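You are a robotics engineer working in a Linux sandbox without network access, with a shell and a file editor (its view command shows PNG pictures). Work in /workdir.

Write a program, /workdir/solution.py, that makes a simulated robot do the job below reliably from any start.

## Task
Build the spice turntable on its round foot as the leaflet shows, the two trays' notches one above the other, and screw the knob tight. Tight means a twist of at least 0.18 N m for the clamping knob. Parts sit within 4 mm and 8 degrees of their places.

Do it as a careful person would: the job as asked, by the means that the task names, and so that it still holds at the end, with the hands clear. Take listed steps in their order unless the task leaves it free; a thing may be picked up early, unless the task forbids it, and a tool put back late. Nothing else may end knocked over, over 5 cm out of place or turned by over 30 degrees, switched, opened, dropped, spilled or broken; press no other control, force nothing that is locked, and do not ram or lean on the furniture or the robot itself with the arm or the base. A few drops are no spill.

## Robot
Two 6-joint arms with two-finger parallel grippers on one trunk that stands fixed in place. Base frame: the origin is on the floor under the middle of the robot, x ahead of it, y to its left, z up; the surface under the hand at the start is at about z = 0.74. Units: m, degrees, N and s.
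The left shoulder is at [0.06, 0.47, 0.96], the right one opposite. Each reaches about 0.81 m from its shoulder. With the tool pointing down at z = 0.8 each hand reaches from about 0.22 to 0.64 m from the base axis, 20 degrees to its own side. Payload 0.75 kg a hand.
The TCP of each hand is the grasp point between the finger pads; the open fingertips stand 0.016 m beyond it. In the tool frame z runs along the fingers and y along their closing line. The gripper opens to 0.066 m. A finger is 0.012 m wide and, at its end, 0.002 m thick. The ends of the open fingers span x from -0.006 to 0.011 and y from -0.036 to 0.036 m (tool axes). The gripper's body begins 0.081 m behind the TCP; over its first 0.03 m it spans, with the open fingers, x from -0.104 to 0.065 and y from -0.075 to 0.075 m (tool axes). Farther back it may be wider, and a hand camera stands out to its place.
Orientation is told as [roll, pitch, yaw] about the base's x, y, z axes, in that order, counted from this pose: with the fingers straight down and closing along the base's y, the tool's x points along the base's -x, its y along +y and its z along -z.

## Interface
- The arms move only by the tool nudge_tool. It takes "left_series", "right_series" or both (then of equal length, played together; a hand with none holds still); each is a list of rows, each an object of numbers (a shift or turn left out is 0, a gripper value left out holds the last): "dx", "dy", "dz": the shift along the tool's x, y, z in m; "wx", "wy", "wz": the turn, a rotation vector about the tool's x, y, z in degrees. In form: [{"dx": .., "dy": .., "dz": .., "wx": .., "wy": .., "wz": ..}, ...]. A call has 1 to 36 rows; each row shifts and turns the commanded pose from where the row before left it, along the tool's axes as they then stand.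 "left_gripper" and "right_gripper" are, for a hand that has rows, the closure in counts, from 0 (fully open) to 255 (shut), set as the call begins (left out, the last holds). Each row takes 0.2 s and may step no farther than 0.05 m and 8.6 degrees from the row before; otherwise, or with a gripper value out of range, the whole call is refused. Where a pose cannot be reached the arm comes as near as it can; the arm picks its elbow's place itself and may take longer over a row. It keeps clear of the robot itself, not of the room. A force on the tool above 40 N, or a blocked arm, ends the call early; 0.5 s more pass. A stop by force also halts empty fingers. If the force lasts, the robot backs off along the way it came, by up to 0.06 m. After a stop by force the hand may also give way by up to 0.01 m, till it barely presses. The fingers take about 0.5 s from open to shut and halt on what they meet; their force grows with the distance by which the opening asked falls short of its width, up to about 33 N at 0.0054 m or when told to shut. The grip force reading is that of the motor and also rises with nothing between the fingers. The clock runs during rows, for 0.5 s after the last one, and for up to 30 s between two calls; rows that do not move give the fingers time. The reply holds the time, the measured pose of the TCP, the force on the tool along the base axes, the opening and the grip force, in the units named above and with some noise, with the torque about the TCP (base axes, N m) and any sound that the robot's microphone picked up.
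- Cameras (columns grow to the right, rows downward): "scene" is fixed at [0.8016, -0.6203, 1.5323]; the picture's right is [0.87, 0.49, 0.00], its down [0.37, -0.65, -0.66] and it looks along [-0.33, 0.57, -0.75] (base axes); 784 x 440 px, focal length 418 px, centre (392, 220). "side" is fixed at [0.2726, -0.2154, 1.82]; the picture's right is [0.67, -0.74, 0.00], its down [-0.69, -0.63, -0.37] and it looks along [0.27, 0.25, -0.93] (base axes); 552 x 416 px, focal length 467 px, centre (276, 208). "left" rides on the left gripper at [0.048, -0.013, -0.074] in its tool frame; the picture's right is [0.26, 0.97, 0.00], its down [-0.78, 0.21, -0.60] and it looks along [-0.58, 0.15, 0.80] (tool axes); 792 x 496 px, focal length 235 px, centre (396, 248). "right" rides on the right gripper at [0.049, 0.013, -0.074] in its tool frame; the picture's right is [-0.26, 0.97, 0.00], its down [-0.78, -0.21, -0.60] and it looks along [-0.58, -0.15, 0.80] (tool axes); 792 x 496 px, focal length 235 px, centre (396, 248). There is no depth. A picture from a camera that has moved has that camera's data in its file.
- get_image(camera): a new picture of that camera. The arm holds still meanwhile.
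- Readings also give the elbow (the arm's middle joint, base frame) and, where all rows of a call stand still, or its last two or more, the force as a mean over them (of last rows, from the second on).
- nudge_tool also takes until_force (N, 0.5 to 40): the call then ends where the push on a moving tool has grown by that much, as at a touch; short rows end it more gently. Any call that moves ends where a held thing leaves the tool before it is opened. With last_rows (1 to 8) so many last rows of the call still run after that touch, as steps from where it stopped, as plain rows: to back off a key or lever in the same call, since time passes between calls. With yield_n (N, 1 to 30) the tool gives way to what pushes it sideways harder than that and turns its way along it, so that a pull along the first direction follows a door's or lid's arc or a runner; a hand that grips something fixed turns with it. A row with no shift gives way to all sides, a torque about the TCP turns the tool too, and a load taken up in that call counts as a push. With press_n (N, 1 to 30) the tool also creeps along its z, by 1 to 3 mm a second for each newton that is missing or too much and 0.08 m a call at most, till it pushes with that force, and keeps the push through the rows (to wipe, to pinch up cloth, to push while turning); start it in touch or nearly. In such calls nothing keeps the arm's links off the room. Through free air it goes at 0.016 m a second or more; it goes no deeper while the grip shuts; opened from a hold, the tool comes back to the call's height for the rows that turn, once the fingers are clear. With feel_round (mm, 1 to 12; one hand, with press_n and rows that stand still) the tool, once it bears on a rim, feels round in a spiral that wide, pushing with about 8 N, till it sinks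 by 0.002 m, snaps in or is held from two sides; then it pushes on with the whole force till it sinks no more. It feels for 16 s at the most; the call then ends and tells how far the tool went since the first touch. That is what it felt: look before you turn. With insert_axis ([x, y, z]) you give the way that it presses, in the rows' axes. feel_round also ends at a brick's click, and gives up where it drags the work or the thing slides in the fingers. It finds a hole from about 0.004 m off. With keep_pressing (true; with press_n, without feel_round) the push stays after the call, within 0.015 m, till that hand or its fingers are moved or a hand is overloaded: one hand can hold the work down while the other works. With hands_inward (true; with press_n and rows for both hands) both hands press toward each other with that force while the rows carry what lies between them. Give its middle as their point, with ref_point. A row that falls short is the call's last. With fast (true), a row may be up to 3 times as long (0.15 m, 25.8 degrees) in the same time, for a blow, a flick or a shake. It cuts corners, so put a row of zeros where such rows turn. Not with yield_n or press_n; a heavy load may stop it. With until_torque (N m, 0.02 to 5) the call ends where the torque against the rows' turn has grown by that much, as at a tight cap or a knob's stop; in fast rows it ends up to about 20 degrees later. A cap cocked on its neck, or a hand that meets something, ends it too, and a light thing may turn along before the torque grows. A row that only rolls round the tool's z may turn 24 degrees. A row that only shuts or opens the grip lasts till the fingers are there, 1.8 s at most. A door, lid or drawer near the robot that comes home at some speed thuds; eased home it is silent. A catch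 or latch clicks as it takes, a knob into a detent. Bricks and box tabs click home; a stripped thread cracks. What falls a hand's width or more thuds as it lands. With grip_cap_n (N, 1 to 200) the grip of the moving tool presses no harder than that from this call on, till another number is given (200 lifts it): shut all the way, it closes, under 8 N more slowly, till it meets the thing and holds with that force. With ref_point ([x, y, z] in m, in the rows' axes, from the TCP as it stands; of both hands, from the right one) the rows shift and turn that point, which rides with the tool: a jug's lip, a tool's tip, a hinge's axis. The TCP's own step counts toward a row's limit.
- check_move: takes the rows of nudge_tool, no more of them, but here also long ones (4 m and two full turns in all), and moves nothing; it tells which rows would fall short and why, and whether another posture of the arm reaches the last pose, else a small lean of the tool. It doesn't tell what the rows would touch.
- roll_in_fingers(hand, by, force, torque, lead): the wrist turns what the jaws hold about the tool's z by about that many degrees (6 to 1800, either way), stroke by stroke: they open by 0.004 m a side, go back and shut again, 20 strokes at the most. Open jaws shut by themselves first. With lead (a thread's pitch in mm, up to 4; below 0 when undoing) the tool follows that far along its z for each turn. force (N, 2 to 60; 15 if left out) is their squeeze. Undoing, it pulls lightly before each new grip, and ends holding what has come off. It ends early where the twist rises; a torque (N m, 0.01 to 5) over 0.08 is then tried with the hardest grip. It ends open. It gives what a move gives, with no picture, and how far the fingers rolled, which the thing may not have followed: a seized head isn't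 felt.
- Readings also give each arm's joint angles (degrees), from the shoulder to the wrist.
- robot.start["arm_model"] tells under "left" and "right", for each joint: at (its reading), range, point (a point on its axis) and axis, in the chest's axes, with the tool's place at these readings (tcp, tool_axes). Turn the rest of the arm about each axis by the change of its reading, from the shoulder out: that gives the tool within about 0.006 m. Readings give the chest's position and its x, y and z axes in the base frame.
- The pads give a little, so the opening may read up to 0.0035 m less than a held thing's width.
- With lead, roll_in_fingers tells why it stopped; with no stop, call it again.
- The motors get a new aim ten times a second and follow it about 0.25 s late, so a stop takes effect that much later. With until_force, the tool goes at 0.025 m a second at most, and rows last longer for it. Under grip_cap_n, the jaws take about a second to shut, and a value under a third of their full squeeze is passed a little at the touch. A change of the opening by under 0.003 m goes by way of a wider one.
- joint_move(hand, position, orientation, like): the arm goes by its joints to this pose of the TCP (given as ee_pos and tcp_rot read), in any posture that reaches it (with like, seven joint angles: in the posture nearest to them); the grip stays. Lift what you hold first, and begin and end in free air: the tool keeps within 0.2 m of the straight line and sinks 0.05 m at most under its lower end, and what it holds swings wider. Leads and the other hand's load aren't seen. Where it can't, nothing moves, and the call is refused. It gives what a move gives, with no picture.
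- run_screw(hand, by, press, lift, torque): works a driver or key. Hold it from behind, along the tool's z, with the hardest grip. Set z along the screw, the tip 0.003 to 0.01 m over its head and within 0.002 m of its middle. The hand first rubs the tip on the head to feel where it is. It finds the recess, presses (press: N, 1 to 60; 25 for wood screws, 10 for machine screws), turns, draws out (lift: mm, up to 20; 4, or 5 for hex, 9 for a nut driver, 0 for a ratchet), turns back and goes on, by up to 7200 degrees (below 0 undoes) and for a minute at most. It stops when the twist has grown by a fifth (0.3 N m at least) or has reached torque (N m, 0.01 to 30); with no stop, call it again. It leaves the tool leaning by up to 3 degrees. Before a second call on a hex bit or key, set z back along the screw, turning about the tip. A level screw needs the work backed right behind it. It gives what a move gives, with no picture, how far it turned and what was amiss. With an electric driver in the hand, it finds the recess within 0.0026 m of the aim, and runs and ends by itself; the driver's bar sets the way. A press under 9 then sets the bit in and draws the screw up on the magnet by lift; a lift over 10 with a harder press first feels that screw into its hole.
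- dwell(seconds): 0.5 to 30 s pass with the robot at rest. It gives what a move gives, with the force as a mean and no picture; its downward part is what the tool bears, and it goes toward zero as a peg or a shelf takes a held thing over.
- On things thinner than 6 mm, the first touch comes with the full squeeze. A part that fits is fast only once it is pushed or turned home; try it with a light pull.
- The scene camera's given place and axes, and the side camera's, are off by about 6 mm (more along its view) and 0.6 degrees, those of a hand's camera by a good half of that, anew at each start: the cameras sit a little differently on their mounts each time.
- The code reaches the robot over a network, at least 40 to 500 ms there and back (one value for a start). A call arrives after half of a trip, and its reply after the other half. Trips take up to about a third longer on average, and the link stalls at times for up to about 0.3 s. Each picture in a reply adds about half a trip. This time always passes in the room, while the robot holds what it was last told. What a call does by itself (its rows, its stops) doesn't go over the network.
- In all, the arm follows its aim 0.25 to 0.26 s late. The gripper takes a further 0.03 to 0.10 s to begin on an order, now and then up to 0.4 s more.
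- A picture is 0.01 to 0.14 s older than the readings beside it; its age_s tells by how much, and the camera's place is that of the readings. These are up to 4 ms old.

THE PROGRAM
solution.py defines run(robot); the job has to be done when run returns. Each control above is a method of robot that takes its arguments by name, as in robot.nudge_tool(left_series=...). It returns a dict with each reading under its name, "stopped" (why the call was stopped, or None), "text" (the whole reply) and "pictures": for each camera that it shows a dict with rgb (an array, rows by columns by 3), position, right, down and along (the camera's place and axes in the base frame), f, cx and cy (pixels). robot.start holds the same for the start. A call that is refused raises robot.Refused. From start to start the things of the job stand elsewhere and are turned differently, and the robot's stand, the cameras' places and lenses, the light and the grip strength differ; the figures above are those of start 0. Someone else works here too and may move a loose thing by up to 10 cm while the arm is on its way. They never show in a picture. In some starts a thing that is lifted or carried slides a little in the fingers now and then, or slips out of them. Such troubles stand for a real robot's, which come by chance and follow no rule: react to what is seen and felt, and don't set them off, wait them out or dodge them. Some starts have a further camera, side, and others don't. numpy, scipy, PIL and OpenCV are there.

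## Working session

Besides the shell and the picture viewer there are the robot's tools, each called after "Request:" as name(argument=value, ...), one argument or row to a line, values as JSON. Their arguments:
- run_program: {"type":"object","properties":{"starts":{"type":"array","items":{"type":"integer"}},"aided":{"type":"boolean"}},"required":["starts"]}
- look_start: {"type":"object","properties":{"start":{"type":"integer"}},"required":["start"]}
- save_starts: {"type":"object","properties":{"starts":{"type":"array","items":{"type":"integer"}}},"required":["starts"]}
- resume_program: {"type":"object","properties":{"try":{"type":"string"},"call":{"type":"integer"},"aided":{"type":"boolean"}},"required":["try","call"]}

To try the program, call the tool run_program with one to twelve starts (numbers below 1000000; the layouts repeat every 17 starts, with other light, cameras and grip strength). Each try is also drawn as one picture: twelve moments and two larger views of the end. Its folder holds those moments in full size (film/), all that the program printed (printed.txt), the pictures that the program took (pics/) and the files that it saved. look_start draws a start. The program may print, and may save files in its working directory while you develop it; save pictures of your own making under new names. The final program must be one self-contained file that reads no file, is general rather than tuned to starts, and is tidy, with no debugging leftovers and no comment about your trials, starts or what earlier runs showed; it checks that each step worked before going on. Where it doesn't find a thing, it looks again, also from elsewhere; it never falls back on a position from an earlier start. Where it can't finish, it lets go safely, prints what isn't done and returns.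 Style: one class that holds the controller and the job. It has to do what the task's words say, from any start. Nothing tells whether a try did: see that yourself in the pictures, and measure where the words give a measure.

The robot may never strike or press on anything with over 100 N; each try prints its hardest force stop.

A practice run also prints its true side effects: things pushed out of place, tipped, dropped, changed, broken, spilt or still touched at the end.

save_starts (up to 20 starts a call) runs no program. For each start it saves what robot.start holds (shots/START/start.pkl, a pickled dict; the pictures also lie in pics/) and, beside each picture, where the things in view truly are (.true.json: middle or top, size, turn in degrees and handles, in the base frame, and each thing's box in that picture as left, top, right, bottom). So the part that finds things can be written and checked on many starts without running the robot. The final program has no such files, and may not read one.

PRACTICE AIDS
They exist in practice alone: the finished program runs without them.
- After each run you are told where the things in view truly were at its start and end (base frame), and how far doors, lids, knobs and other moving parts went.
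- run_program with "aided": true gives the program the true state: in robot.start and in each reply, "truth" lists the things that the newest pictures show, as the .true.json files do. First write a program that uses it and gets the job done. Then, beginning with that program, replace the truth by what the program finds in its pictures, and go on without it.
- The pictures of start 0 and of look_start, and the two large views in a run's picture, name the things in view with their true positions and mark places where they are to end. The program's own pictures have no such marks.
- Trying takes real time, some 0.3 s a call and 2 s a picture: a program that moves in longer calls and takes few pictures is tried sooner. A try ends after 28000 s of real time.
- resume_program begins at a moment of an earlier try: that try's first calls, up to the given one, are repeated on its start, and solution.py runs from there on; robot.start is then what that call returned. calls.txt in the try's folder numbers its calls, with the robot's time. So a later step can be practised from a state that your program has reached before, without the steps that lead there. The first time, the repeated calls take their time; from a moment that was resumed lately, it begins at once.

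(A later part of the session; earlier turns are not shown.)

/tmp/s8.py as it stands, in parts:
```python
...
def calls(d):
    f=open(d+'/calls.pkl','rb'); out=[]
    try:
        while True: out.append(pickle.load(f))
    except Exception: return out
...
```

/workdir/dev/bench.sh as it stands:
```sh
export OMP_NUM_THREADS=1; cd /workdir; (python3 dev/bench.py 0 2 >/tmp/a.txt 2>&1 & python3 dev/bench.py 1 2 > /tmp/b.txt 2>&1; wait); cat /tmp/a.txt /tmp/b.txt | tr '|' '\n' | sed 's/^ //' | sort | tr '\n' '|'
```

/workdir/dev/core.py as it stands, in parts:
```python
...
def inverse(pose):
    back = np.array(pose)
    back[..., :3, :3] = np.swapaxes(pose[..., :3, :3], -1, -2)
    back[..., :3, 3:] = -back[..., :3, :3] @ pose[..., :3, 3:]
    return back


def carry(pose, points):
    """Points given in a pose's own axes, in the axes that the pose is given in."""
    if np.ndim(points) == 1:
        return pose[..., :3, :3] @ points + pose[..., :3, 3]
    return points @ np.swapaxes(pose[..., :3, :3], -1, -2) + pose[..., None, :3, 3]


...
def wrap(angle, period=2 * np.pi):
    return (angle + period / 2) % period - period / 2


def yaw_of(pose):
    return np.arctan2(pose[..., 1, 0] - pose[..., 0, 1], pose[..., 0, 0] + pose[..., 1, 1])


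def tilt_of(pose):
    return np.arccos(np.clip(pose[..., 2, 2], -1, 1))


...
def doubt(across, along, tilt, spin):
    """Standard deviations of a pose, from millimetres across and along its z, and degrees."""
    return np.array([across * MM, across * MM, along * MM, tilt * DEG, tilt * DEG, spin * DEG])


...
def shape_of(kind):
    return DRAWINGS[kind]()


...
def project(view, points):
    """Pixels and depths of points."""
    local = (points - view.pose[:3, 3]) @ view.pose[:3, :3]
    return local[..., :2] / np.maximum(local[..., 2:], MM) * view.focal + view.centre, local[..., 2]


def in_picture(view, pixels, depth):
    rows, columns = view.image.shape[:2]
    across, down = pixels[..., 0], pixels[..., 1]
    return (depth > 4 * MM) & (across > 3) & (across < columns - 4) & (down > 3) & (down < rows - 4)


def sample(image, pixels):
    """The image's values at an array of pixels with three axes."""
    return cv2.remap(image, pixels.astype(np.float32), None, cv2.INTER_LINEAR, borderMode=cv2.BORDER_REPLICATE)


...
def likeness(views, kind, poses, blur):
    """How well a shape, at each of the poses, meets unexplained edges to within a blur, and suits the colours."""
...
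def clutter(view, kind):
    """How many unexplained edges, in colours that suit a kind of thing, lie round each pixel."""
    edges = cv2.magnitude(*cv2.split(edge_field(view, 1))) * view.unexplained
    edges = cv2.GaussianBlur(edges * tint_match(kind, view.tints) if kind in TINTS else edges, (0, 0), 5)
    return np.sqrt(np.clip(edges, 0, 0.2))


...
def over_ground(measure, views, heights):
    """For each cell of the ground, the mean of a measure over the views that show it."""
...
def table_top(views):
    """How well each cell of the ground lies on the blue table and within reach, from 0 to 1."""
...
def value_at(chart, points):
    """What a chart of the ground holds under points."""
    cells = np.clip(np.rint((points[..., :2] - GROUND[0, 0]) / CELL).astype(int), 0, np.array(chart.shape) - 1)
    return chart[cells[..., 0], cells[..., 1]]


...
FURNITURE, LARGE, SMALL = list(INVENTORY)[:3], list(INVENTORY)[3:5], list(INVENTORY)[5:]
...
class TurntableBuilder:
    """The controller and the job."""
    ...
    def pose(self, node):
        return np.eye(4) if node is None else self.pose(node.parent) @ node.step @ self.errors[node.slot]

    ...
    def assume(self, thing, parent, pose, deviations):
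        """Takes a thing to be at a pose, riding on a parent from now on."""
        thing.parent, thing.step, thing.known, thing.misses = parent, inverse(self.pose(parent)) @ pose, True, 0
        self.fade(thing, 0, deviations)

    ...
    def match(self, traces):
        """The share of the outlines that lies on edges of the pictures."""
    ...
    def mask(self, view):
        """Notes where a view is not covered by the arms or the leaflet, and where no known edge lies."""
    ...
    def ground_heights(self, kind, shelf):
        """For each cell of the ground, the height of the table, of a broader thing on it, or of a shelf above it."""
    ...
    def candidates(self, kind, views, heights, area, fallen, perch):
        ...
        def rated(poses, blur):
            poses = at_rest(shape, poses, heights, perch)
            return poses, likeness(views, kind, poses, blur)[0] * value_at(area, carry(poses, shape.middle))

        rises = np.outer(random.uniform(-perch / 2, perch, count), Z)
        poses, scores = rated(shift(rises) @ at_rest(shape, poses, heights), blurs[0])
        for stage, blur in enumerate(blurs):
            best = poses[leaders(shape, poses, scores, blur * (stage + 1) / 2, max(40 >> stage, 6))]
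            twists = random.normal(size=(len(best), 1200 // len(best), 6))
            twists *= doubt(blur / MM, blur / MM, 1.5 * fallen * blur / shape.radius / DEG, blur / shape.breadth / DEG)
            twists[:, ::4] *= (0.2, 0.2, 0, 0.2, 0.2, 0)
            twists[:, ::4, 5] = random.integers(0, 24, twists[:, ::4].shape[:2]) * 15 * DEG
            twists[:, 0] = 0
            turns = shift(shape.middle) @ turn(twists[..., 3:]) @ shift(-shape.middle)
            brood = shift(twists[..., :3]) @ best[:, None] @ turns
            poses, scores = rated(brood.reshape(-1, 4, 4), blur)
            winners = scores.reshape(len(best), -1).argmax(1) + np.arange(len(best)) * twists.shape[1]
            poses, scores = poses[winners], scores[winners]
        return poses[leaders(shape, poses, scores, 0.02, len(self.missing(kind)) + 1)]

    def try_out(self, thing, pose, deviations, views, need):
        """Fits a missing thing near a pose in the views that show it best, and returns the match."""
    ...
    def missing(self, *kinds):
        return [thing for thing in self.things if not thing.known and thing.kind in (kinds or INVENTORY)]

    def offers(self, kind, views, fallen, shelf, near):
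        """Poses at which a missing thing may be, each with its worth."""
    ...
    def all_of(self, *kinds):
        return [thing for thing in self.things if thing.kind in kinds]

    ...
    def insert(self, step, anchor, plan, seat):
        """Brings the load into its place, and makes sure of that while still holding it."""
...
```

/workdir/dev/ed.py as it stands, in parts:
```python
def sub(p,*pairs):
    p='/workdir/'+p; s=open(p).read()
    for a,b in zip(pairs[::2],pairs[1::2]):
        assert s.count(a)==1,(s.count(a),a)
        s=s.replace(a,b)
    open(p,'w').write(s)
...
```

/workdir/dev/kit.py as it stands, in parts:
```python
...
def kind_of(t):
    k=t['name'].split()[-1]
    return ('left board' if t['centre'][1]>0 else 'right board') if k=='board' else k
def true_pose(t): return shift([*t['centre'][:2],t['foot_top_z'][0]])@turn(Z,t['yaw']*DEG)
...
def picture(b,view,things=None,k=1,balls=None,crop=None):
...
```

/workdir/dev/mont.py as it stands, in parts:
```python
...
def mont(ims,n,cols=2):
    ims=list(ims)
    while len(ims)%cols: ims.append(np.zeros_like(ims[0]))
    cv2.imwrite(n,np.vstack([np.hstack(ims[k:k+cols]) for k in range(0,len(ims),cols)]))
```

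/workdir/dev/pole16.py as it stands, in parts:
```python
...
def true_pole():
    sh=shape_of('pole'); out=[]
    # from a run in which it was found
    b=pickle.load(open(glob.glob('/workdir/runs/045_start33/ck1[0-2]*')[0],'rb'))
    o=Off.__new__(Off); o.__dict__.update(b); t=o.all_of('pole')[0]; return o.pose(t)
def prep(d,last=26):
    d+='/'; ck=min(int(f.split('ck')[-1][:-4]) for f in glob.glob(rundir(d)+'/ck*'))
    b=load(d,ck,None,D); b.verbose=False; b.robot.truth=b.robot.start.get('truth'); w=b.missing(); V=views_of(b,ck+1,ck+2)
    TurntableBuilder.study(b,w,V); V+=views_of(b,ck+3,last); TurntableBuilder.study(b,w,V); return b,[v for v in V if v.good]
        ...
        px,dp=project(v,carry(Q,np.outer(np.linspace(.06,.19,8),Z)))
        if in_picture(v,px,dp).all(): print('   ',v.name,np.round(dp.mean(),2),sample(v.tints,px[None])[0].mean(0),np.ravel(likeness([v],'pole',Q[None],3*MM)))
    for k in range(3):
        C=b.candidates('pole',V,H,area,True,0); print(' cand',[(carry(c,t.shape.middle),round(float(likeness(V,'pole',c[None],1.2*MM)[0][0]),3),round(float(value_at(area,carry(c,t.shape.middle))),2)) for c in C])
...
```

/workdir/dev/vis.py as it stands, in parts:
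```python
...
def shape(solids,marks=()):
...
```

```bash
cd /workdir; export OMP_NUM_THREADS=1; python3 - <<'E'
import sys; sys.path.insert(0,'dev')
from ed import sub
sub('src/47_find.py', '''            twists[:, 0] = 0
''', '''            if fallen and shape.height > 3 * shape.breadth:
                slides = random.normal(0, shape.height / 10, (*twists[:, 1::4].shape[:2], 1))
                twists[:, 1::4] = slides * np.pad(best[:, None, :3, 2], ((0, 0), (0, 0), (0, 3)))
            twists[:, 0] = 0
''','''            return poses, likeness(views, kind, poses, blur)[0] * value_at(area, carry(poses, shape.middle))
''','''            inside = np.minimum(2.5 * value_at(area, carry(poses, shape.middle)), 1)
            return poses, likeness(views, kind, poses, blur)[0] * inside
''')
E
./build.sh; python3 -c "
import sys; sys.path.insert(0,'dev')
from core import *
for k in SMALL: s=shape_of(k); print(k,s.height,s.breadth,s.radius)"
sed -i 's/^        if in_picture(v,px,dp).all(): print/        if 0: print/; s/for k in range(3):/for k in range(5):/; /imwrite/d' dev/pole16.py
python3 dev/pole16.py 045_start118 045_start67 > /tmp/a.txt 2>&1 & python3 dev/pole16.py 045_start135 045_start33 > /tmp/b.txt 2>&1; wait; cat /tmp/a.txt /tmp/b.txt; cat dev/bench.py
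```

```text
divider 0.038 0.040078048854703494 0.04435369206729019
pole 0.23 0.017000000000000005 0.11543396380615195
support 0.026000000000000002 0.029411052344314376 0.03195715882239847
tube 0.06 0.0145 0.033320414163092275
bearing 0.016 0.0214 0.022846443924602357
collar 0.016 0.016000000000000004 0.01788854381999832
knob 0.024 0.020600000000000004 0.02272707636278807
[[ 0.01 -0.95 -0.3   0.54]
 [-0.08  0.3  -0.95 -0.41]
 [ 1.    0.04 -0.07  0.76]
 [ 0.    0.    0.    1.  ]]
045_start118 found True
 area 0.533094 chance within 2cm 0.0019903353
 fit 0.7025285679522576 [array([0.21, 0.66]), array([0.22, 0.66])]
 cand [(array([ 0.51, -0.52,  0.75]), 0.215, 0.62)]
 cand [(array([ 0.51, -0.52,  0.76]), 0.22, 0.62)]
 cand [(array([ 0.51, -0.52,  0.76]), 0.21, 0.53), (array([ 0.52, -0.5 ,  0.76]), 0.163, 0.87)]
 cand [(array([ 0.51, -0.52,  0.76]), 0.21, 0.53)]
 cand [(array([ 0.51, -0.52,  0.76]), 0.21, 0.53)]
045_start67 found True
 area 0.533094 chance within 2cm 0.007086402
 fit 0.7374605083650834 [array([0.23, 0.59]), array([0.23, 0.59])]
 cand [(array([ 0.51, -0.52,  0.75]), 0.239, 0.62)]
 cand [(array([ 0.51, -0.52,  0.75]), 0.239, 0.62)]
 cand [(array([ 0.51, -0.52,  0.75]), 0.24, 0.53)]
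 cand [(array([ 0.51, -0.52,  0.75]), 0.237, 0.62)]
 cand [(array([ 0.51, -0.52,  0.76]), 0.237, 0.53)]
[[ 0.01 -0.95 -0.3   0.54]
 [-0.08  0.3  -0.95 -0.41]
 [ 1.    0.04 -0.07  0.76]
 [ 0.    0.    0.    1.  ]]
045_start135 found False
 area 0.6936157 chance within 2cm 0.013844229
 fit 0.7018705414756493 [array([0.25, 0.74]), array([0.26, 0.74])]
 cand [(array([ 0.51, -0.52,  0.76]), 0.284, 0.62)]
 cand [(array([ 0.51, -0.52,  0.76]), 0.292, 0.62)]
 cand [(array([ 0.51, -0.53,  0.76]), 0.273, 0.53), (array([ 0.51, -0.51,  0.76]), 0.248, 0.87)]
 cand [(array([ 0.51, -0.52,  0.76]), 0.289, 0.62)]
 cand [(array([ 0.51, -0.52,  0.75]), 0.288, 0.62)]
045_start33 found False
 area 0.61652064 chance within 2cm 0.007039376
 fit 0.5645848278179993 [array([0.17, 0.69]), array([0.17, 0.69])]
 cand [(array([ 0.5 , -0.52,  0.76]), 0.166, 0.62), (array([ 0.51, -0.5 ,  0.76]), 0.132, 0.91)]
 cand [(array([ 0.5 , -0.52,  0.75]), 0.166, 0.69)]
 cand [(array([ 0.5 , -0.52,  0.76]), 0.165, 0.69), (array([ 0.51, -0.49,  0.76]), 0.126, 0.97)]
 cand [(array([ 0.5 , -0.52,  0.76]), 0.165, 0.69), (array([ 0.51, -0.5 ,  0.76]), 0.131, 0.91)]
 cand [(array([ 0.5 , -0.52,  0.76]), 0.165, 0.69), (array([ 0.51, -0.49,  0.76]), 0.131, 0.95)]
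# python3 dev/bench.py PART OF : replays the re-search episodes
import sys,re; sys.path.insert(0,'/workdir/dev')
from refind import *
def episodes(pat):
    for d in sorted(glob.glob('/workdir/runs/'+pat)):
        take=None; ep=None; mark=0; drop=False
        if not os.path.exists(d+'/out.txt'): continue
        for l in open(d+'/out.txt'):
            m=re.match(r'\[(\d+) ',l)
            if not m: continue
            n=int(m[1])
            if '## study' in l:
                if 'righ:' in l: continue
                k=next(k for k in PARTS if k[:4]==l.split()[-1][:4])
                ep=ep or Record(d=os.path.basename(d)+'/',kind=k,first=mark+1,ends=[],at=take[1] if take and take[0]==k else None,drop=drop); ep.ends.append(n)
            elif '#' in l or '===' in l or 'look' in l:
                if ep: yield ep
                ep=None; mark=n; drop='left the tool' in l or 'slipped' in l
                if '# take' in l: take=(l.split('# take ')[1].split()[0],np.array(l.split('[')[-1].strip(']\n').split(),float))
                if '===' in l: take=None
def play(e,verbose=False,most=2):
    cks=[m for m in (int(f.split('ck')[-1][:-4]) for f in glob.glob(rundir(e.d)+'/ck*')) if 10<m<=e.first]
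    if not cks or e.kind in LARGE: return
    b=load(e.d,max(cks),None,D); b.verbose=verbose; ends=e.ends[:most]
    T=[t for c in b.robot.c[e.first+2:ends[-1]] for t in c[3].get('truth') or [] if kind_of(t)==e.kind]; L=[t for t in b.all_of(e.kind) if not t.built]
    if not T: return
    th=min(L,key=lambda t:norm(b.pose(t)[:3,3]-e.at)) if e.at is not None else max(L,key=lambda t:t.misses)
    if e.drop:
        c=b.robot.c[e.first-1]; th.step=shift(c[3][('left' if 'left_series' in c[2] else 'right')+'_ee_pos'])
    elif e.at is not None and norm(b.pose(th)[:3,3]-e.at)>.02: th.step=shift(e.at)
    b.forget(th); th.dropped=e.drop; th.tried=[np.eye(4)]*(e.at is not None); V=[]; out=[]; t=time.time()
    for a,z in zip([e.first-1]+ends,ends):
        V+=views_of(b,a+1,z); sp=TurntableBuilder.study(b,[th],V)
        out.append(harness.err(T,e.kind,b.pose(th))+'T%d'%(tilt_of(b.pose(th))/DEG) if th.known else 'hint' if any(norm((s-u['centre'])[:2])<.03 for s in sp[:4] for u in T) else 'MISS')
        if th.known: break
    print(e.d[:3],e.d.split('start')[1][:-1],e.first,e.kind[:4],'drop'*e.drop,*out,f'{time.time()-t:.0f}s',end=' | '); sys.stdout.flush(); return b,V,T
if __name__=='__main__':
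    if len(sys.argv[1])>2: [play(e,True,int(sys.argv[3])) for e in episodes(sys.argv[1]) if e.first==int(sys.argv[2])]
    else:
        for e in list(episodes(os.environ.get('PAT','03[3-9]*')))[int(sys.argv[1])::int(sys.argv[2])]: play(e)
```

```bash
cd /workdir; export OMP_NUM_THREADS=1; cat > dev/pole16b.py <<'E'
from pole16 import *
P=true_pole()
for d in sys.argv[1:]:
    b,V=prep(d); t=b.all_of('pole')[0]; print(d,'found',t.known,[v.name for v in V])
    for k in range(6):
        t.known=False; t.step=np.eye(4)
        for v in V: b.mask(v)
        for o in b.offers('pole',V,True,None,None):
            E=inverse(P)@o.pose; print('  ',k,o.spot,round(o.worth,2),o.sure,'tilt',round(tilt_of(E)/DEG),'roll',round(wrap(yaw_of(E)/DEG,90)),np.round((carry(E,t.shape.middle)-t.shape.middle)*1e3))
E
cd dev; python3 pole16b.py 045_start135 045_start118 > /tmp/a.txt 2>&1 & python3 pole16b.py 045_start33 045_start67 > /tmp/b.txt 2>&1; wait; cat /tmp/a.txt /tmp/b.txt
```

```text
045_start135 found False ['scene', 'side', 'left', 'left', 'left', 'right', 'right', 'right', 'right', 'scene', 'side']
   0 [ 0.51 -0.53  0.75] 0.71 True tilt 1 roll 1 [-3. -6.  7.]
   1 [ 0.51 -0.53  0.75] 0.73 True tilt 1 roll 1 [-2. -5.  5.]
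   2 [ 0.51 -0.53  0.75] 0.72 True tilt 1 roll 1 [-2. -5.  5.]
   3 [ 0.51 -0.53  0.75] 0.72 True tilt 1 roll 1 [-2. -5.  5.]
   4 [ 0.51 -0.53  0.75] 0.71 True tilt 1 roll 1 [-3. -6.  6.]
   5 [ 0.51 -0.53  0.75] 0.72 True tilt 1 roll 1 [-2. -5.  5.]
045_start118 found True ['scene', 'side', 'left', 'left', 'left', 'left', 'right', 'right', 'right', 'scene', 'side']
   0 [ 0.51 -0.52  0.75] 0.75 True tilt 2 roll 0 [-1. -7. -4.]
   1 [ 0.51 -0.52  0.75] 0.74 True tilt 2 roll 0 [-2. -7. -4.]
   1 [ 0.52 -0.5   0.76] 0.33 False tilt 175 roll -24 [  3.  -5. -23.]
   2 [ 0.51 -0.52  0.75] 0.66 True tilt 2 roll 8 [-3. -9. -3.]
   3 [ 0.51 -0.52  0.75] 0.75 True tilt 2 roll 0 [-1. -7. -4.]
   4 [ 0.51 -0.52  0.75] 0.75 True tilt 2 roll 0 [-2. -7. -4.]
   5 [ 0.51 -0.52  0.75] 0.65 True tilt 2 roll 7 [-3. -9. -3.]
045_start33 found False ['scene', 'side', 'left', 'left', 'left', 'right', 'right', 'scene', 'side']
   0 [ 0.5  -0.52  0.75] 0.64 False tilt 2 roll 1 [-1.  3. -0.]
   0 [ 0.51 -0.49  0.76] 0.42 False tilt 179 roll 42 [  9.   5. -35.]
   1 [ 0.5  -0.52  0.75] 0.64 False tilt 2 roll 1 [-1.  3. -0.]
   1 [ 0.5  -0.52  0.75] 0.65 False tilt 2 roll 1 [-1.  3. -0.]
   2 [ 0.5  -0.52  0.75] 0.65 False tilt 2 roll 1 [-1.  3. -0.]
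   2 [ 0.51 -0.5   0.76] 0.4 False tilt 176 roll 43 [  4.   4. -19.]
   3 [ 0.5  -0.52  0.75] 0.65 False tilt 2 roll 1 [-1.  3. -0.]
   3 [ 0.51 -0.49  0.76] 0.36 False tilt 178 roll 17 [  9.   4. -31.]
   4 [ 0.5  -0.52  0.75] 0.59 False tilt 2 roll 1 [-2.  3.  3.]
   4 [ 0.51 -0.5   0.76] 0.38 False tilt 178 roll 3 [  7.   4. -21.]
   5 [ 0.5  -0.52  0.75] 0.66 False tilt 2 roll 1 [-1.  3. -0.]
   5 [ 0.51 -0.49  0.76] 0.39 False tilt 178 roll 6 [ 10.   4. -32.]
045_start67 found True ['scene', 'side', 'left', 'left', 'left', 'left', 'right', 'right', 'right', 'scene', 'side']
   0 [ 0.51 -0.52  0.75] 0.74 True tilt 1 roll 0 [-0. -0. -3.]
   1 [ 0.51 -0.52  0.75] 0.73 True tilt 1 roll 0 [-0. -0. -3.]
   2 [ 0.51 -0.52  0.75] 0.73 True tilt 2 roll 0 [-0. -0. -3.]
   3 [ 0.51 -0.52  0.75] 0.73 True tilt 1 roll 0 [-0. -0. -3.]
   4 [ 0.51 -0.52  0.75] 0.73 True tilt 1 roll 0 [-0. -0. -3.]
   5 [ 0.51 -0.52  0.75] 0.73 True tilt 1 roll 0 [-0. -0. -3.]
```

```bash
cd /workdir; export OMP_NUM_THREADS=1; (PAT='040*' bash dev/bench.sh > /tmp/bench040.txt 2>&1 &) ; head -3 runs/044_start118/calls.txt | cut -c1-300; awk '{print}' runs/044_start118/calls.txt | sed -n '700,900p' | cut -c1-110 | grep -v get_image | head -120; cat m
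```

```text
1 2.0 s nudge_tool
2 4.0 s nudge_tool
3 6.6 s nudge_tool
700 2081.1 s nudge_tool
702 2085.2 s nudge_tool
704 2088.6 s nudge_tool
706 2092.0 s nudge_tool
708 2094.9 s nudge_tool
710 2099.1 s nudge_tool
712 2102.5 s nudge_tool
716 2117.3 s nudge_tool
718 2122.5 s nudge_tool
720 2126.1 s nudge_tool
722 2128.2 s nudge_tool
726 2147.4 s nudge_tool
728 2152.6 s nudge_tool
730 2158.8 s nudge_tool
732 2164.4 s nudge_tool
734 2166.8 s nudge_tool
736 2168.8 s nudge_tool
740 2193.9 s nudge_tool
742 2196.8 s nudge_tool
744 2201.0 s nudge_tool
746 2204.6 s nudge_tool
748 2210.3 s nudge_tool
750 2213.3 s nudge_tool
752 2217.5 s nudge_tool
754 2221.0 s nudge_tool
758 2236.5 s nudge_tool
759 2237.7 s nudge_tool
760 2241.7 s nudge_tool
762 2243.9 s nudge_tool
763 2244.9 s nudge_tool
764 2245.9 s nudge_tool
766 2247.6 s nudge_tool
767 2249.0 s nudge_tool
768 2249.9 s nudge_tool
769 2250.9 s nudge_tool
770 2251.9 s nudge_tool
771 2253.0 s nudge_tool
772 2254.7 s nudge_tool
774 2261.4 s nudge_tool
777 2264.4 s nudge_tool
780 2266.8 s nudge_tool
781 2267.8 s nudge_tool
782 2268.8 s nudge_tool
783 2273.0 s nudge_tool
784 2275.9 s nudge_tool
785 2277.2 s nudge_tool
788 2279.7 s nudge_tool
789 2280.6 s nudge_tool
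790 2282.2 s nudge_tool
792 2284.8 s nudge_tool
795 2287.8 s nudge_tool
798 2290.2 s nudge_tool
801 2292.7 s nudge_tool
802 2296.8 s nudge_tool
803 2299.8 s nudge_tool
804 2301.0 s nudge_tool
807 2303.4 s nudge_tool
808 2304.4 s nudge_tool
809 2306.2 s nudge_tool
811 2308.6 s nudge_tool
814 2311.4 s nudge_tool
817 2313.7 s nudge_tool
818 2317.8 s nudge_tool
819 2320.8 s nudge_tool
820 2322.0 s nudge_tool
823 2324.2 s nudge_tool
824 2325.1 s nudge_tool
825 2326.7 s nudge_tool
827 2335.7 s nudge_tool
828 2338.7 s nudge_tool
829 2339.7 s nudge_tool
830 2340.6 s nudge_tool
831 2341.6 s nudge_tool
832 2342.6 s nudge_tool
833 2343.5 s nudge_tool
834 2344.5 s nudge_tool
835 2345.4 s nudge_tool
836 2346.4 s nudge_tool
837 2347.4 s nudge_tool
838 2348.3 s nudge_tool
839 2349.4 s nudge_tool
840 2350.4 s nudge_tool
841 2351.4 s nudge_tool
842 2352.4 s nudge_tool
843 2353.3 s nudge_tool
844 2354.3 s nudge_tool
845 2355.4 s nudge_tool
846 2356.3 s nudge_tool
847 2357.5 s nudge_tool
848 2358.8 s nudge_tool
849 2363.3 s nudge_tool
850 2364.4 s nudge_tool
852 2369.8 s nudge_tool
856 2374.7 s nudge_tool
857 2380.6 s nudge_tool
859 2382.8 s nudge_tool
860 2383.8 s nudge_tool
862 2385.6 s nudge_tool
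863 2387.0 s nudge_tool
864 2388.0 s nudge_tool
865 2389.1 s nudge_tool
866 2390.7 s nudge_tool
868 2399.3 s nudge_tool
871 2401.9 s nudge_tool
872 2402.8 s nudge_tool
875 2404.9 s nudge_tool
876 2405.9 s nudge_tool
877 2406.8 s nudge_tool
878 2407.8 s nudge_tool
879 2412.2 s nudge_tool
880 2415.1 s nudge_tool
881 2416.5 s nudge_tool
884 2419.0 s nudge_tool
885 2420.3 s nudge_tool
888 2425.1 s nudge_tool
889 2426.2 s nudge_tool
890 2427.2 s nudge_tool
891 2435.2 s nudge_tool
892 2437.1 s nudge_tool
894 2439.2 s nudge_tool
#!/usr/bin/env python3
# ./m run n1 n2 ... : montage of overlays -> v/m.jpg
import sys,glob,cv2,os; sys.path.insert(0,'/workdir/dev'); from mont import mont
d=sorted(glob.glob(f'/workdir/runs/{sys.argv[1]}*'))[-1]; W=int(os.environ.get('W',700))
mont([cv2.resize(cv2.imread(f'{d}/o{int(n):04d}.jpg'),(W,W*5//8),interpolation=cv2.INTER_AREA) for n in sys.argv[2:]],'/workdir/v/m.jpg',min(2,len(sys.argv)-2))
```

```bash
cd /workdir; cat > p <<'E'
#!/usr/bin/env python3
# ./p run n1 n2 ... : montage of raw pictures of an unaided run by call number -> v/m.jpg
import sys,glob,cv2,os; sys.path.insert(0,'/workdir/dev'); from mont import mont
d=sorted(glob.glob(f'/workdir/runs/{sys.argv[1]}*'))[-1]; W=int(os.environ.get('W',700))
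g=[int(l.split()[0]) for l in open(d+'/calls.txt') if 'get_image' in l]
fs=sorted(glob.glob(d+'/pics/*.png'),key=lambda f:int(os.path.basename(f).split('_')[0])); F=dict(zip(g,fs[-len(g):]))
def im(n):
    i=cv2.imread(F[int(n)]); i=i[::-1,::-1] if 'left' in F[int(n)] or 'right' in F[int(n)] else i
    i=cv2.resize((255*(i/255.)**.75).astype('uint8'),(W,W*5//8),interpolation=cv2.INTER_AREA); cv2.putText(i,n+' '+F[int(n)].split('_')[-1][:-4],(5,18),0,.6,(0,255,255),2); return i
mont([im(n) for n in sys.argv[2:]],'/workdir/v/m.jpg',min(2,len(sys.argv)-2))
E
chmod +x p; W=740 ./p 044_start118 765 773 778 779 786 787
```

```text
(no output)
```

View /workdir/v/m.jpg

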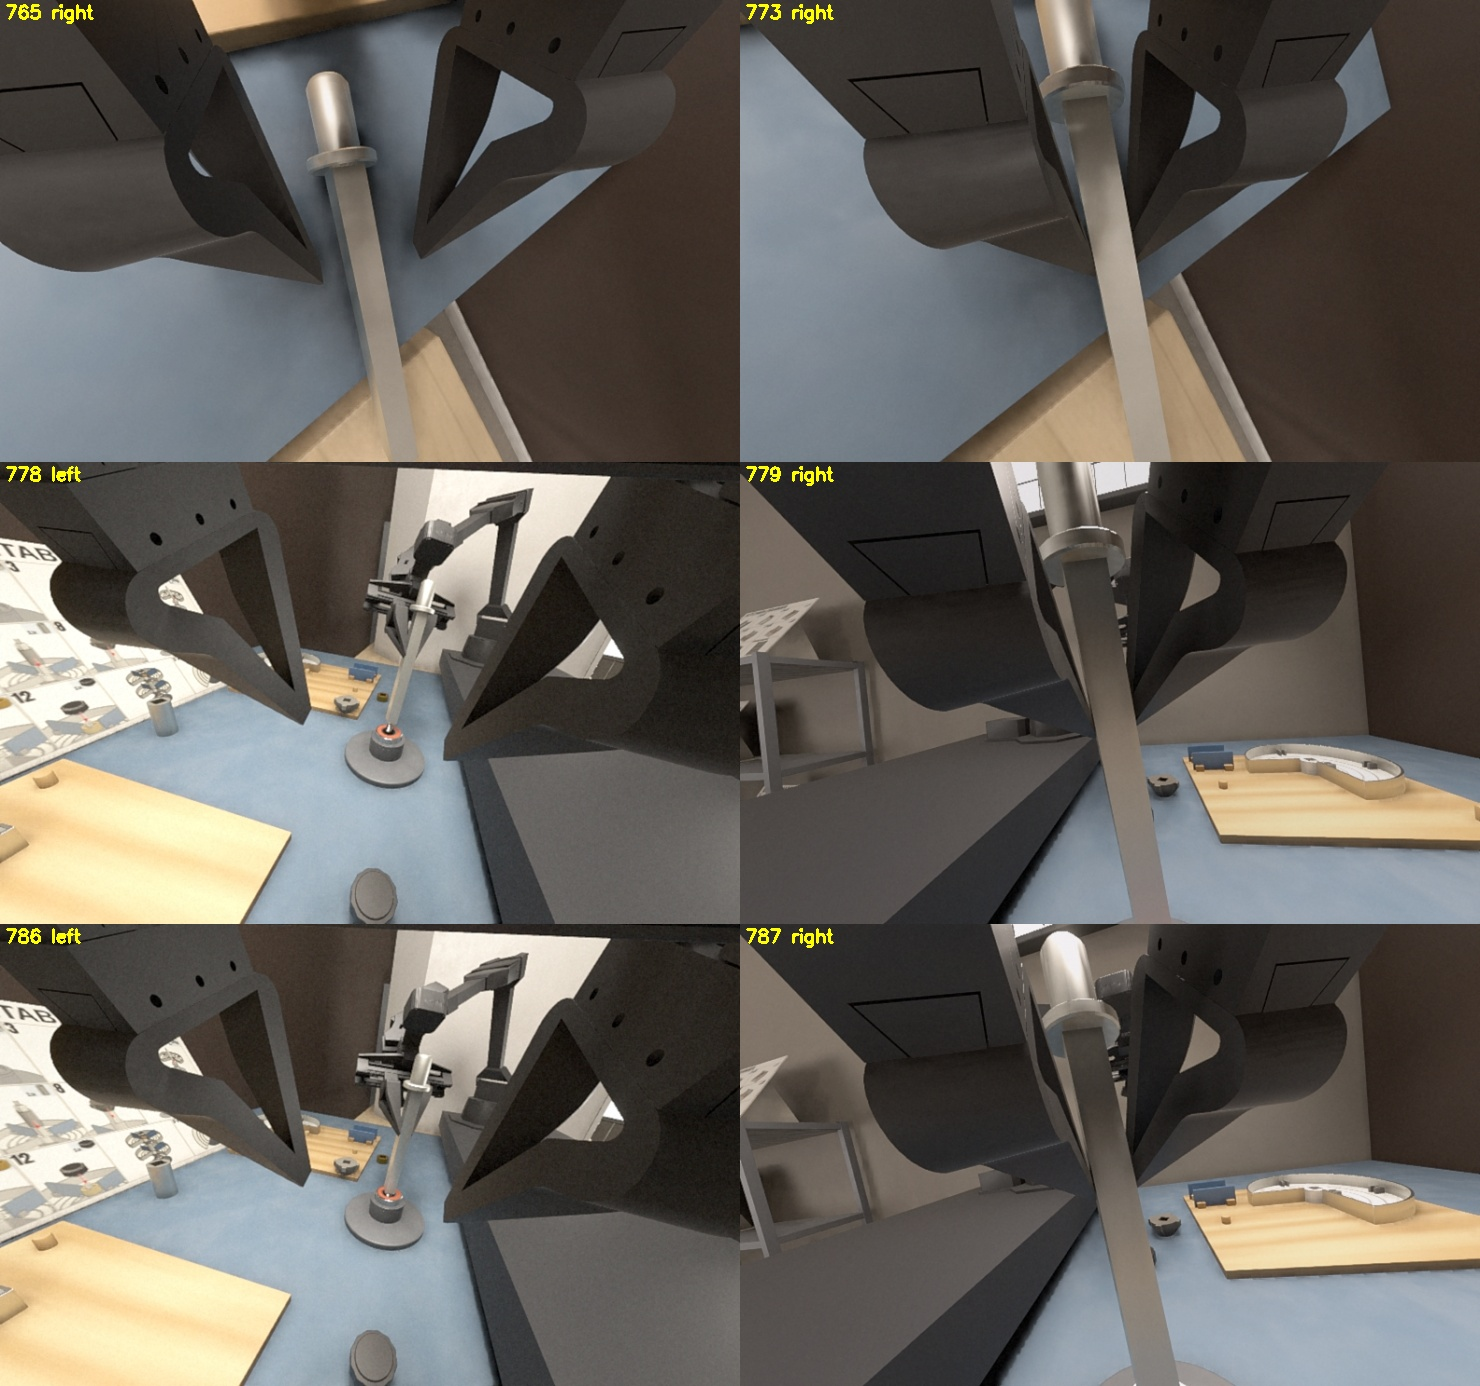

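```bash
cd /workdir; export OMP_NUM_THREADS=1; sleep 200; cat /tmp/bench040.txt; cat > dev/tube118.py <<'E'
from pole16 import *
d=sys.argv[1]; kind=sys.argv[2]
b,V=prep(d,int(sys.argv[3])); t=(b.missing(kind) or b.all_of(kind))[0]; print(d,'found',t.known,[v.name for v in V])
T=[u for u in b.robot.truth if kind_of(u)==kind]
for u in T:
    t.known=False
    for v in V: b.mask(v)
    q=b.try_out(t,true_pose(u),doubt(40,.5,.2,10),V,np.inf); Q=t.fitted; print('true',u['centre'],q,carry(Q,t.shape.middle),np.ravel(likeness(V,kind,Q[None],1.2*MM)),np.ravel(likeness(V,kind,Q[None],3*MM)),value_at(table_top(V),Q[:3,3]))
    H=b.ground_heights(kind,None); area=table_top(V); mid=carry(Q,t.shape.middle)
    ch=cv2.GaussianBlur(over_ground(lambda v:clutter(v,kind),V,H)*area,(0,0),t.shape.breadth/3/CELL)**4; ch/=ch.sum(); print('chance',ch[norm(GROUND-mid[:2],axis=2)<.01].sum())
    for v in V:
        px,dp=project(v,carry(Q,t.shape.middle)[None])
        if in_picture(v,px,dp).all(): print('   ',v.name,np.round(dp.mean(),2),sample(v.tints,px[None])[0].mean(0),np.ravel(likeness([v],kind,Q[None],3*MM)),sample(v.uncovered,px[None]))
for k in range(3):
    t.known=False; t.step=np.eye(4)
    for o in b.offers(kind,V,False,None,None): print('  ',k,o.spot,round(o.worth,2),o.sure,np.ravel(likeness(V,kind,o.pose[None],1.2*MM)))
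E
cd dev; python3 tube118.py 045_start118 tube 40
```

```text
040 70 383 tube drop e1t90T90 3s |040 70 402 tube drop hint e1t102T77 12s |040 70 494 supp drop e2t180T179 2s |040 70 667 divi drop e4t90T88 2s |040 70 744 coll drop e2t180T0 1s |040 71 336 divi drop e11T0 2s |040 71 430 supp drop hint e11T0 17s |040 76 194 divi drop e8t91T89 2s |040 76 420 divi drop e7t111T112 2s |040 76 431 divi  e8t89T90 2s |040 76 548 coll drop e9t90T89 2s |040 78 348 supp drop e8T0 1s |040 78 93 bear drop e9T0 1s |040 82 151 pole  hint 6s |040 82 340 tube drop e9t90T90 2s |040 82 362 tube drop e8t90T89 3s |040 82 419 supp  e11T0 1s |040 82 446 supp drop e9T0 1s |040 82 94 bear drop e9t20T20 3s |040 83 153 pole  e1T0 1s |045_start118 found False ['scene', 'side', 'left', 'left', 'left', 'left', 'right', 'right', 'right', 'scene', 'side', 'left', 'left', 'left', 'left', 'right', 'right', 'scene', 'side']
true [0.672, 0.096, 0.77] 0.0 [0.67 0.1  0.77] [0.22 0.65] [0.21 0.65] 0.99829435
chance 0.009853094
    scene 1.54 [ 0.04  0.14 -0.  ] [0.07 0.5 ] [[1.]]
    side 1.32 [-0.05  0.01  0.03] [0.08 0.59] [[1.]]
    left 0.4 [-0.    0.05  0.02] [0.11 0.78] [[1.]]
    left 0.53 [-0.14  0.03  0.02] [0.1  0.69] [[1.]]
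    left 0.33 [0.08 0.14 0.  ] [0.13 0.71] [[1.]]
    left 0.46 [-1.32  0.42  0.03] [0. 0.] [[0.]]
    right 0.43 [0.11 0.04 0.01] [0.07 0.68] [[1.]]
    right 0.53 [-0.13  0.04  0.01] [0.06 0.75] [[1.]]
    right 0.33 [0.14 0.06 0.01] [0.11 0.72] [[1.]]
    scene 1.54 [0.05 0.13 0.01] [0.07 0.52] [[1.]]
    side 1.32 [-0.04  0.02  0.03] [0.08 0.62] [[1.]]
    left 0.57 [-0.24  0.09  0.  ] [0.04 0.55] [[0.]]
    left 0.43 [-1.51  0.41 -0.01] [0. 0.] [[0.]]
    left 0.37 [-0.15  0.05  0.01] [0.12 0.51] [[1.]]
    left 0.37 [-0.05  0.04  0.01] [0.13 0.74] [[1.]]
    right 0.54 [-1.04  0.42 -0.01] [0. 0.] [[0.]]
    right 0.53 [-1.14  0.3  -0.01] [0. 0.] [[0.]]
    scene 1.54 [0.05 0.14 0.  ] [0.08 0.5 ] [[1.]]
    side 1.32 [-0.13  0.07  0.  ] [0. 0.] [[0.]]
   0 [0.67 0.1  0.77] 0.0 False [0.22 0.65]
   0 [0.76 0.15 0.77] 0.29 False [0.07 0.59]
   1 [0.67 0.1  0.77] 0.0 False [0.22 0.65]
   1 [0.76 0.15 0.77] 0.29 False [0.07 0.6 ]
   2 [0.67 0.1  0.77] 0.0 False [0.22 0.65]
   2 [0.76 0.15 0.77] 0.31 False [0.07 0.59]
```

```bash
cd /workdir; sed -n 60,234p src/40_filter.py; cat src/45_look.py
```

```text
    def pose(self, node):
        return np.eye(4) if node is None else self.pose(node.parent) @ node.step @ self.errors[node.slot]

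    @staticmethod
    def span(node):
        return slice(6 * node.slot, 6 * node.slot + 6)

    def loosen(self, node, deviations):
        self.covariance[self.span(node), self.span(node)] += np.diag(np.square(deviations))

    def fade(self, node, keep, deviations):
        """Keeps only a share of what is known about a node's error."""
        self.errors[node.slot] = from_twist(keep * to_twist(self.errors[node.slot]))
        self.covariance[self.span(node)] *= keep
        self.covariance[:, self.span(node)] *= keep
        self.loosen(node, deviations * np.sqrt(1 - keep ** 2))

    def assume(self, thing, parent, pose, deviations):
        """Takes a thing to be at a pose, riding on a parent from now on."""
        thing.parent, thing.step, thing.known, thing.misses = parent, inverse(self.pose(parent)) @ pose, True, 0
        self.fade(thing, 0, deviations)

    def motion(self, node):
        """How a node moves, as a twist about the base's origin, with each error in the filter."""
        result = np.zeros((6, len(self.covariance)))
        while node is not None:
            pose, block = self.pose(node), result[:, self.span(node)]
            block[:3, :3] = block[3:, 3:] = pose[:3, :3]
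            block[:3, 3:] = np.cross(pose[:3, 3], pose[:3, :3].T).T
            node = node.parent
        return result

    def read_arm(self, arm, reply):
        reading = shift(reply[arm.name + "_ee_pos"])
        reading[:3, :3] = Rotation.from_euler("xyz", reply[arm.name + "_tcp_rot"], degrees=True).as_matrix()
        joints = joints_for(inverse(arm.shoulder) @ reading @ POINTING_DOWN)
        if arm.joints is not None:
            self.fade(arm.hand, np.exp(-0.02 - np.abs(joints - arm.joints).max() / 0.6), HAND_WOBBLE)
        arm.joints, arm.reply = joints, reply
        arm.width, arm.twist = reply[arm.name + "_width"], reply[arm.name + "_torque"][2]
        for finger, sign in zip(arm.fingers, (-1, 1)):
            finger.step = shift(sign * arm.width / 2 * Y)
        for link, step in zip(arm.links, joint_steps(joints)):
            link.step = step

    # ------------------------------------------------------------ seeing

    @staticmethod
    def camera_pose(picture):
        pose = shift(picture["position"])
        pose[:3, :3] = Rotation.from_matrix(np.c_[picture["right"], picture["down"], picture["along"]]).as_matrix()
        return pose

    def take_view(self, name, picture=None):
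        picture = picture or self.robot.get_image(camera=name)["pictures"][name]
        camera = self.cameras[name]
        view = Record(name=name, camera=camera, live=True, good=not camera.arm, focal=picture["f"], fields={},
                      centre=np.array([picture["cx"], picture["cy"]]) - 0.5,
                      image=cv2.GaussianBlur(np.asarray(picture["rgb"], np.float32), (0, 0), 0.6))
        balls = np.concatenate([self.arm_balls(arm, arm.joints[None], arm.width)[0]
                                for arm in self.arms if arm is not camera.arm])
        view.balls = balls[balls[:, 3] > 0]
        self.aim_views([view])
        return view

    def aim_views(self, views):
        """Brings views up to date with the filter."""
        for view in views:
            pose = self.pose(view.camera)
            if view.live:
                view.fingers = [(finger.shape, self.pose(finger)) for arm in self.arms for finger in arm.fingers]
            else:
                view.fingers = [(shape, pose @ inverse(view.pose) @ place) for shape, place in view.fingers]
            view.pose = pose

    def trace(self, things, views):
        """The outlines of things in the views that show them."""
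        blockers = [(thing.shape, self.pose(thing)) for thing in self.things if thing.known]
        traces = []
        for view, thing in product(views, things):
            trace = outline(view, thing.shape, self.pose(thing), view.fingers + blockers)
            trace.view, trace.thing = view, thing
            if len(trace.local) >= 12:
                traces.append(trace)
        return traces

    def match(self, traces):
        """The share of the outlines that lies on edges of the pictures."""
        found = total = 1e-9
        for trace in traces:
            pixels, depth = project(trace.view, carry(self.pose(trace.thing), trace.local))
            offsets, clear = seek_edges(trace.view, pixels, trace.normal, 1.2)
            weights = np.where(trace.rim, 1.0, 0.5)
            slack = np.minimum(0.8 + 0.25 * MM * trace.view.focal / depth, 2)
            found += np.sum(weights * np.minimum(1.5 * clear, 1) * (np.abs(offsets) < slack))
            total += weights.sum()
        return found / (total + 4)

    def sweep(self, traces, size, reach):
        """A coarse search, as far as the filter and a reach in pixels allow, for where the outlines meet edges."""
        probes, across = [], []
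        for trace in traces:
            some = slice(None, None, len(trace.local) // 100 + 1)
            pixels, _, slopes = pixel_slopes(trace.view, carry(self.pose(trace.thing), trace.local[some]))
            probes.append((trace.view, pixels, slopes @ trace.lever, doubled(trace.normal[some])))
            across.extend(np.einsum("ij,ijk->ik", trace.normal[some], slopes @ trace.lever))
        _, blurs, ways = np.linalg.svd(np.array(across) / np.sqrt(len(across)), full_matrices=False)
        if norm(blurs) < 1.8:
            return np.zeros(size)
        ways, blurs = ways[blurs > 0.25], blurs[blurs > 0.25]
        blur = norm(np.minimum(blurs, reach))
        tries = self.random.normal(size=(int(np.clip(200 * blur, 400, 3000)), len(ways)))
        tries *= np.minimum(reach / blurs, 1.1)
        tries[0] = 0
        for scale in [s for s in (16, 16, 8, 8, 8, 4, 4, 4) if s < blur / 1.5] + [2, 2, 2, 1, 1]:
            score = -0.15 * np.sum(tries ** 2, 1)
            for view, pixels, slopes, normals in probes:
                moved = pixels + (tries @ (slopes.reshape(-1, size) @ ways.T).T).reshape(len(tries), -1, 2)
                score += np.einsum("ijk,jk->i", sample(edge_field(view, scale), (moved + 0.5) / scale - 0.5), normals)
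            best = tries[np.argsort(-score)[:20]]
            scatter = self.random.normal(size=(400, len(ways))) * self.random.uniform(0.15, 1, (400, 1))
            tries = np.r_[best, np.repeat(best, 20, 0) + scatter * np.minimum(scale / blurs, 0.9)]
        return best[0] @ ways

    def fit(self, things, views, need, reach=np.inf):
        """Fits things to views and returns the match. The filter takes in a good fit."""
        traces = self.trace(things, views)
        if not traces:
            return 0.0
        motions = {(id(t.view), t.thing.slot): self.motion(t.thing) - self.motion(t.view.camera) for t in traces}
        stacked = np.concatenate(list(motions.values()))
        sizes, ways = np.linalg.eigh(stacked @ self.covariance @ stacked.T)
        gain = self.covariance @ stacked.T @ ways[:, sizes > 1e-13] / np.sqrt(sizes[sizes > 1e-13])
        before, size = self.errors, gain.shape[1]

        def apply(change):
            self.errors = before @ from_twist((gain @ change).reshape(-1, 6))
            self.aim_views(views)

        def with_levers(found):
            found = [t for t in found if (id(t.view), t.thing.slot) in motions]
            for t in found:
                t.lever = motions[id(t.view), t.thing.slot] @ gain
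            return found

        change = self.sweep(with_levers(traces), size, reach)
        for spread, anew in ((3, change.any()), (2.5, False), (2, False), (1.5, True), (1.2, False), (1.2, False)):
            apply(change)
            traces = with_levers(self.trace(things, views)) if anew else traces
            information, pull = np.eye(size), -change
            for trace in traces:
                pixels, depth, slopes = pixel_slopes(trace.view, carry(self.pose(trace.thing), trace.local))
                slopes = np.einsum("ij,ijk->ik", trace.normal, slopes) @ trace.lever
                offsets, clear = seek_edges(trace.view, pixels, trace.normal, spread)
                noise = 0.3 ** 2 + (0.12 * MM * trace.view.focal / depth) ** 2
                weights = clear / (1 + offsets ** 2 / (0.3 * spread ** 2 + 3 * noise)) ** 2
                weights *= min(1, 30 / max(weights.sum(), 1)) / noise
                # A whole outline may show a little too large or too small.
                swell = np.sum(trace.normal * (pixels - pixels.mean(0)), 1)
                swell *= np.sqrt(noise / np.mean(swell ** 2 + 1))
                weighted = slopes.T * weights
                weighted -= np.outer(weighted @ swell, weights * swell) / (1 + weights @ swell ** 2)
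                information += weighted @ slopes
                pull = pull + weighted @ offsets
            change = change + np.linalg.solve(information, pull)
        apply(change)
        quality = self.match(traces) if change @ change < 30 + size else 0.0
        for thing in things:
            thing.fitted = self.pose(thing)
        if quality >= need:
            self.covariance -= gain @ (np.eye(size) - np.linalg.inv(information)) @ gain.T
        else:
            apply(np.zeros(size))
        return quality


    def find_mount(self, arm, view):
        """Finds how a hand's camera sits from the fingers in its picture."""
        camera, deviations = self.cameras[arm.name], doubt(2.4, 2.6, 0.3, 0.3)
        for need, ahead in product((0.62, 0.55, 0.5), (0, 4, -4, 8, -8, 12, -12, 16, -16)):
            self.fade(camera, 0, deviations)
            self.errors[camera.slot] = shift(ahead * MM * Z)
            self.aim_views([view])
            if self.fit(arm.fingers, [view], need) >= need:
                self.loosen(camera, doubt(0.3, 0.3, 0.2, 0.2))
                self.fit(arm.fingers, [view], need)
                return True
        self.fade(camera, 0, deviations)
        return False

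    def follow(self, things, views, node, slacks):
        """Fits things that ride on a node, giving it ever more slack till they match well. Returns the match."""
        start, best, need = (self.errors, self.covariance), None, FAIR_MATCH
        for slack in slacks:
            self.errors, self.covariance = start[0].copy(), start[1].copy()
            self.aim_views(views)
            self.loosen(node, slack)
            quality = self.fit(things, views, need)
            if best is None or quality >= need:
                best, need = (quality, self.errors, self.covariance), max(GOOD_MATCH, quality + 0.1)
            if quality >= SURE_MATCH:
                break
        quality, self.errors, self.covariance = best
        self.aim_views(views)
        return quality

    def look(self, name):
        """A view, corrected by the things that stand free in it. Counts which of them fail to show."""
        view = self.take_view(name)
        things = [thing for thing in self.all_of(*INVENTORY) if thing.known and not thing.parent]
        traces = self.trace([thing for thing in things if thing.kind != "divider" or self.faces(thing, view)], [view])
        for trace in traces:
            trace.length = len(trace.local) * trace.gap
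            trace.spread = np.sqrt(np.diag(self.covariance)[self.span(trace.thing)][:3].sum())
        for trace in sorted(traces, key=lambda trace: -trace.length / (trace.spread + 2 * MM)):
            thing, plain = trace.thing, trace.length > 170 + 3000 * trace.thing.shape.breadth
            quality = self.follow([thing], [view], thing, np.outer(range(1 + plain), TABLE_PLAY))
            thing.misses = (thing.misses + (quality < 0.3 and trace.length > 100)) * (quality < FAIR_MATCH)
        return view

    def faces(self, thing, view):
        """Tells whether a thing shows broadly enough in a view to be told from a straight line."""
        return presence(thing.shape, (inverse(self.pose(thing)) @ view.pose)[:3, 3]) > 0.7

    def shows(self, things, views):
        return self.match(self.trace(things, views)) >= FAIR_MATCH

    def follow_load(self, arm, views):
        return self.follow([arm.held], views, arm.pinch, np.outer((1.5, 4, 8), GRIP_PLAY)) >= FAIR_MATCH

    def stack(self):
        """The parts that are in their places on the foot."""
        return [thing for thing in self.built(*PARTS) if thing.parent]

    def find_heading(self, pole, views):
        """Finds anew how the stack is turned on its bearing."""
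        home = self.pose(pole.parent) @ POLE_SEAT @ turn(Z, yaw_of(inverse(self.pose(pole.parent)) @ self.pose(pole)))

        def rate(angle, need=np.inf):
            self.assume(pole, pole.parent, home @ turn(Z, angle * DEG), doubt(0.7, 0.5, 1.5, 6))
            return self.fit(self.stack(), views, need) - 0.03 * abs(np.sign(angle))

        rate(max(range(-45, 315 if self.built("tray") else 45, 15), key=rate), FAIR_MATCH)

    def watch(self, afresh=False):
        """Looks with both hands at the stack, at what lies loose on it and at the loads. Returns the views."""
        views = [self.look(arm.name) for arm in self.arms]
        for pole in self.built("pole"):
            for thing in self.stack():
                if thing is not pole:
                    self.fade(thing, 0.8, SEAT_PLAY * (2.5 if thing.kind == "divider" else 1))
            if self.follow(self.stack(), views, pole, np.outer((1, 3), POLE_PLAY)) < GOOD_MATCH or afresh:
                self.find_heading(pole, views)
        for thing in self.things:
            if thing.known and not thing.built and thing.parent in self.things:
                self.follow([thing], views, thing, [SEAT_PLAY, doubt(2, 8, 5, 5), doubt(2, 30, 5, 10)])
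        for arm in self.arms:
            if arm.held:
                self.follow_load(arm, views)
        return views

    def sees(self, arm, thing):
        """Tells whether a thing shows at or near its place, and corrects that place."""
        if not thing.parent:
            slacks = [0.3 * TABLE_PLAY, 1.5 * TABLE_PLAY, doubt(3, 1.5, 4, 4)]
            return self.follow([thing], [self.look(arm.name)], thing, slacks) >= FAIR_MATCH
        if thing is arm.held and self.follow_load(arm, [self.look(arm.name)]):
            return True
        return self.shows(self.stack() if thing.built else [thing], self.watch())

    def forget(self, thing):
        self.assume(thing, None, self.pose(thing), np.zeros(6))
        thing.known, thing.misses = False, 3
```

```bash
cd /workdir; export OMP_NUM_THREADS=1; cat > dev/tube118b.py <<'E'
from pole16 import *
import core,inspect,textwrap
src=textwrap.dedent(inspect.getsource(TurntableBuilder.fit)).replace("    for thing in things:\n        thing.fitted","    if getattr(self,'dbg',0): print('    chi',round(change@change),size,round(self.match(traces),2),[t.kind for t in things],[v.name for v in views])\n    for thing in things:\n        thing.fitted")
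exec(src,core.__dict__); TurntableBuilder.fit=core.fit
d=sys.argv[1]; kind=sys.argv[2]
b,V=prep(d,int(sys.argv[3])); t=(b.missing(kind) or b.all_of(kind))[0]; b.dbg=1
u=[u for u in b.robot.truth if kind_of(u)==kind][0]
for o in b.things:
    if o.known: print(o.kind,harness.err(b.robot.truth,o.kind,b.pose(o)),end=' ')
print(b.try_out(t,true_pose(u),doubt(40,.5,.2,10),V,np.inf))
print(b.try_out(t,true_pose(u),doubt(40,10,2,10),V,np.inf),t.fitted[:3,3]*1e3)
t.known=True; b.assume(t,None,t.fitted,doubt(1,1,1,1))
ims=[picture(b,v,k=4,crop=(u['centre'],400,400)) for v in V if v.name in('left','right')][:8]
mont(ims,'/workdir/v/m.jpg',4)
for v in V: b.try_out(t,true_pose(u),doubt(40,.5,.2,10),[v],np.inf); print(t.fitted[:3,3]*1e3)
E
cd dev; python3 tube118b.py 045_start118 tube 26
```

```text
stand  right board e6 left board e3 leaflet  tray e3 tray e5 foot e6 divider e5 divider e5 divider e5 divider e2 pole e6t94 support e3 bearing e5t21 collar e5 knob e4     chi 57 24 0.78 ['tube'] ['right', 'left', 'left', 'right']
0.0
    chi 10 24 0.77 ['tube'] ['right', 'left', 'left', 'right']
0.7693191014695835 [672.38  98.9  743.56]
    chi 0 6 0.72 ['tube'] ['scene']
[674.1   99.59 740.  ]
    chi 1 6 0.52 ['tube'] ['side']
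[673.98  98.83 740.  ]
    chi 0 6 0.74 ['tube'] ['left']
[674.8   99.27 740.  ]
    chi 0 6 0.66 ['tube'] ['left']
[673.4   99.09 739.99]
    chi 0 6 0.83 ['tube'] ['left']
[675.34  96.   740.  ]
[675.34  96.   740.  ]
    chi 0 6 0.72 ['tube'] ['right']
[674.78  98.21 739.99]
    chi 0 6 0.64 ['tube'] ['right']
[673.28  98.41 739.99]
    chi 1 6 0.75 ['tube'] ['right']
[674.63 104.82 740.01]
    chi 0 6 0.69 ['tube'] ['scene']
[674.91  98.65 740.  ]
    chi 1 6 0.49 ['tube'] ['side']
[673.81  98.7  740.  ]
```

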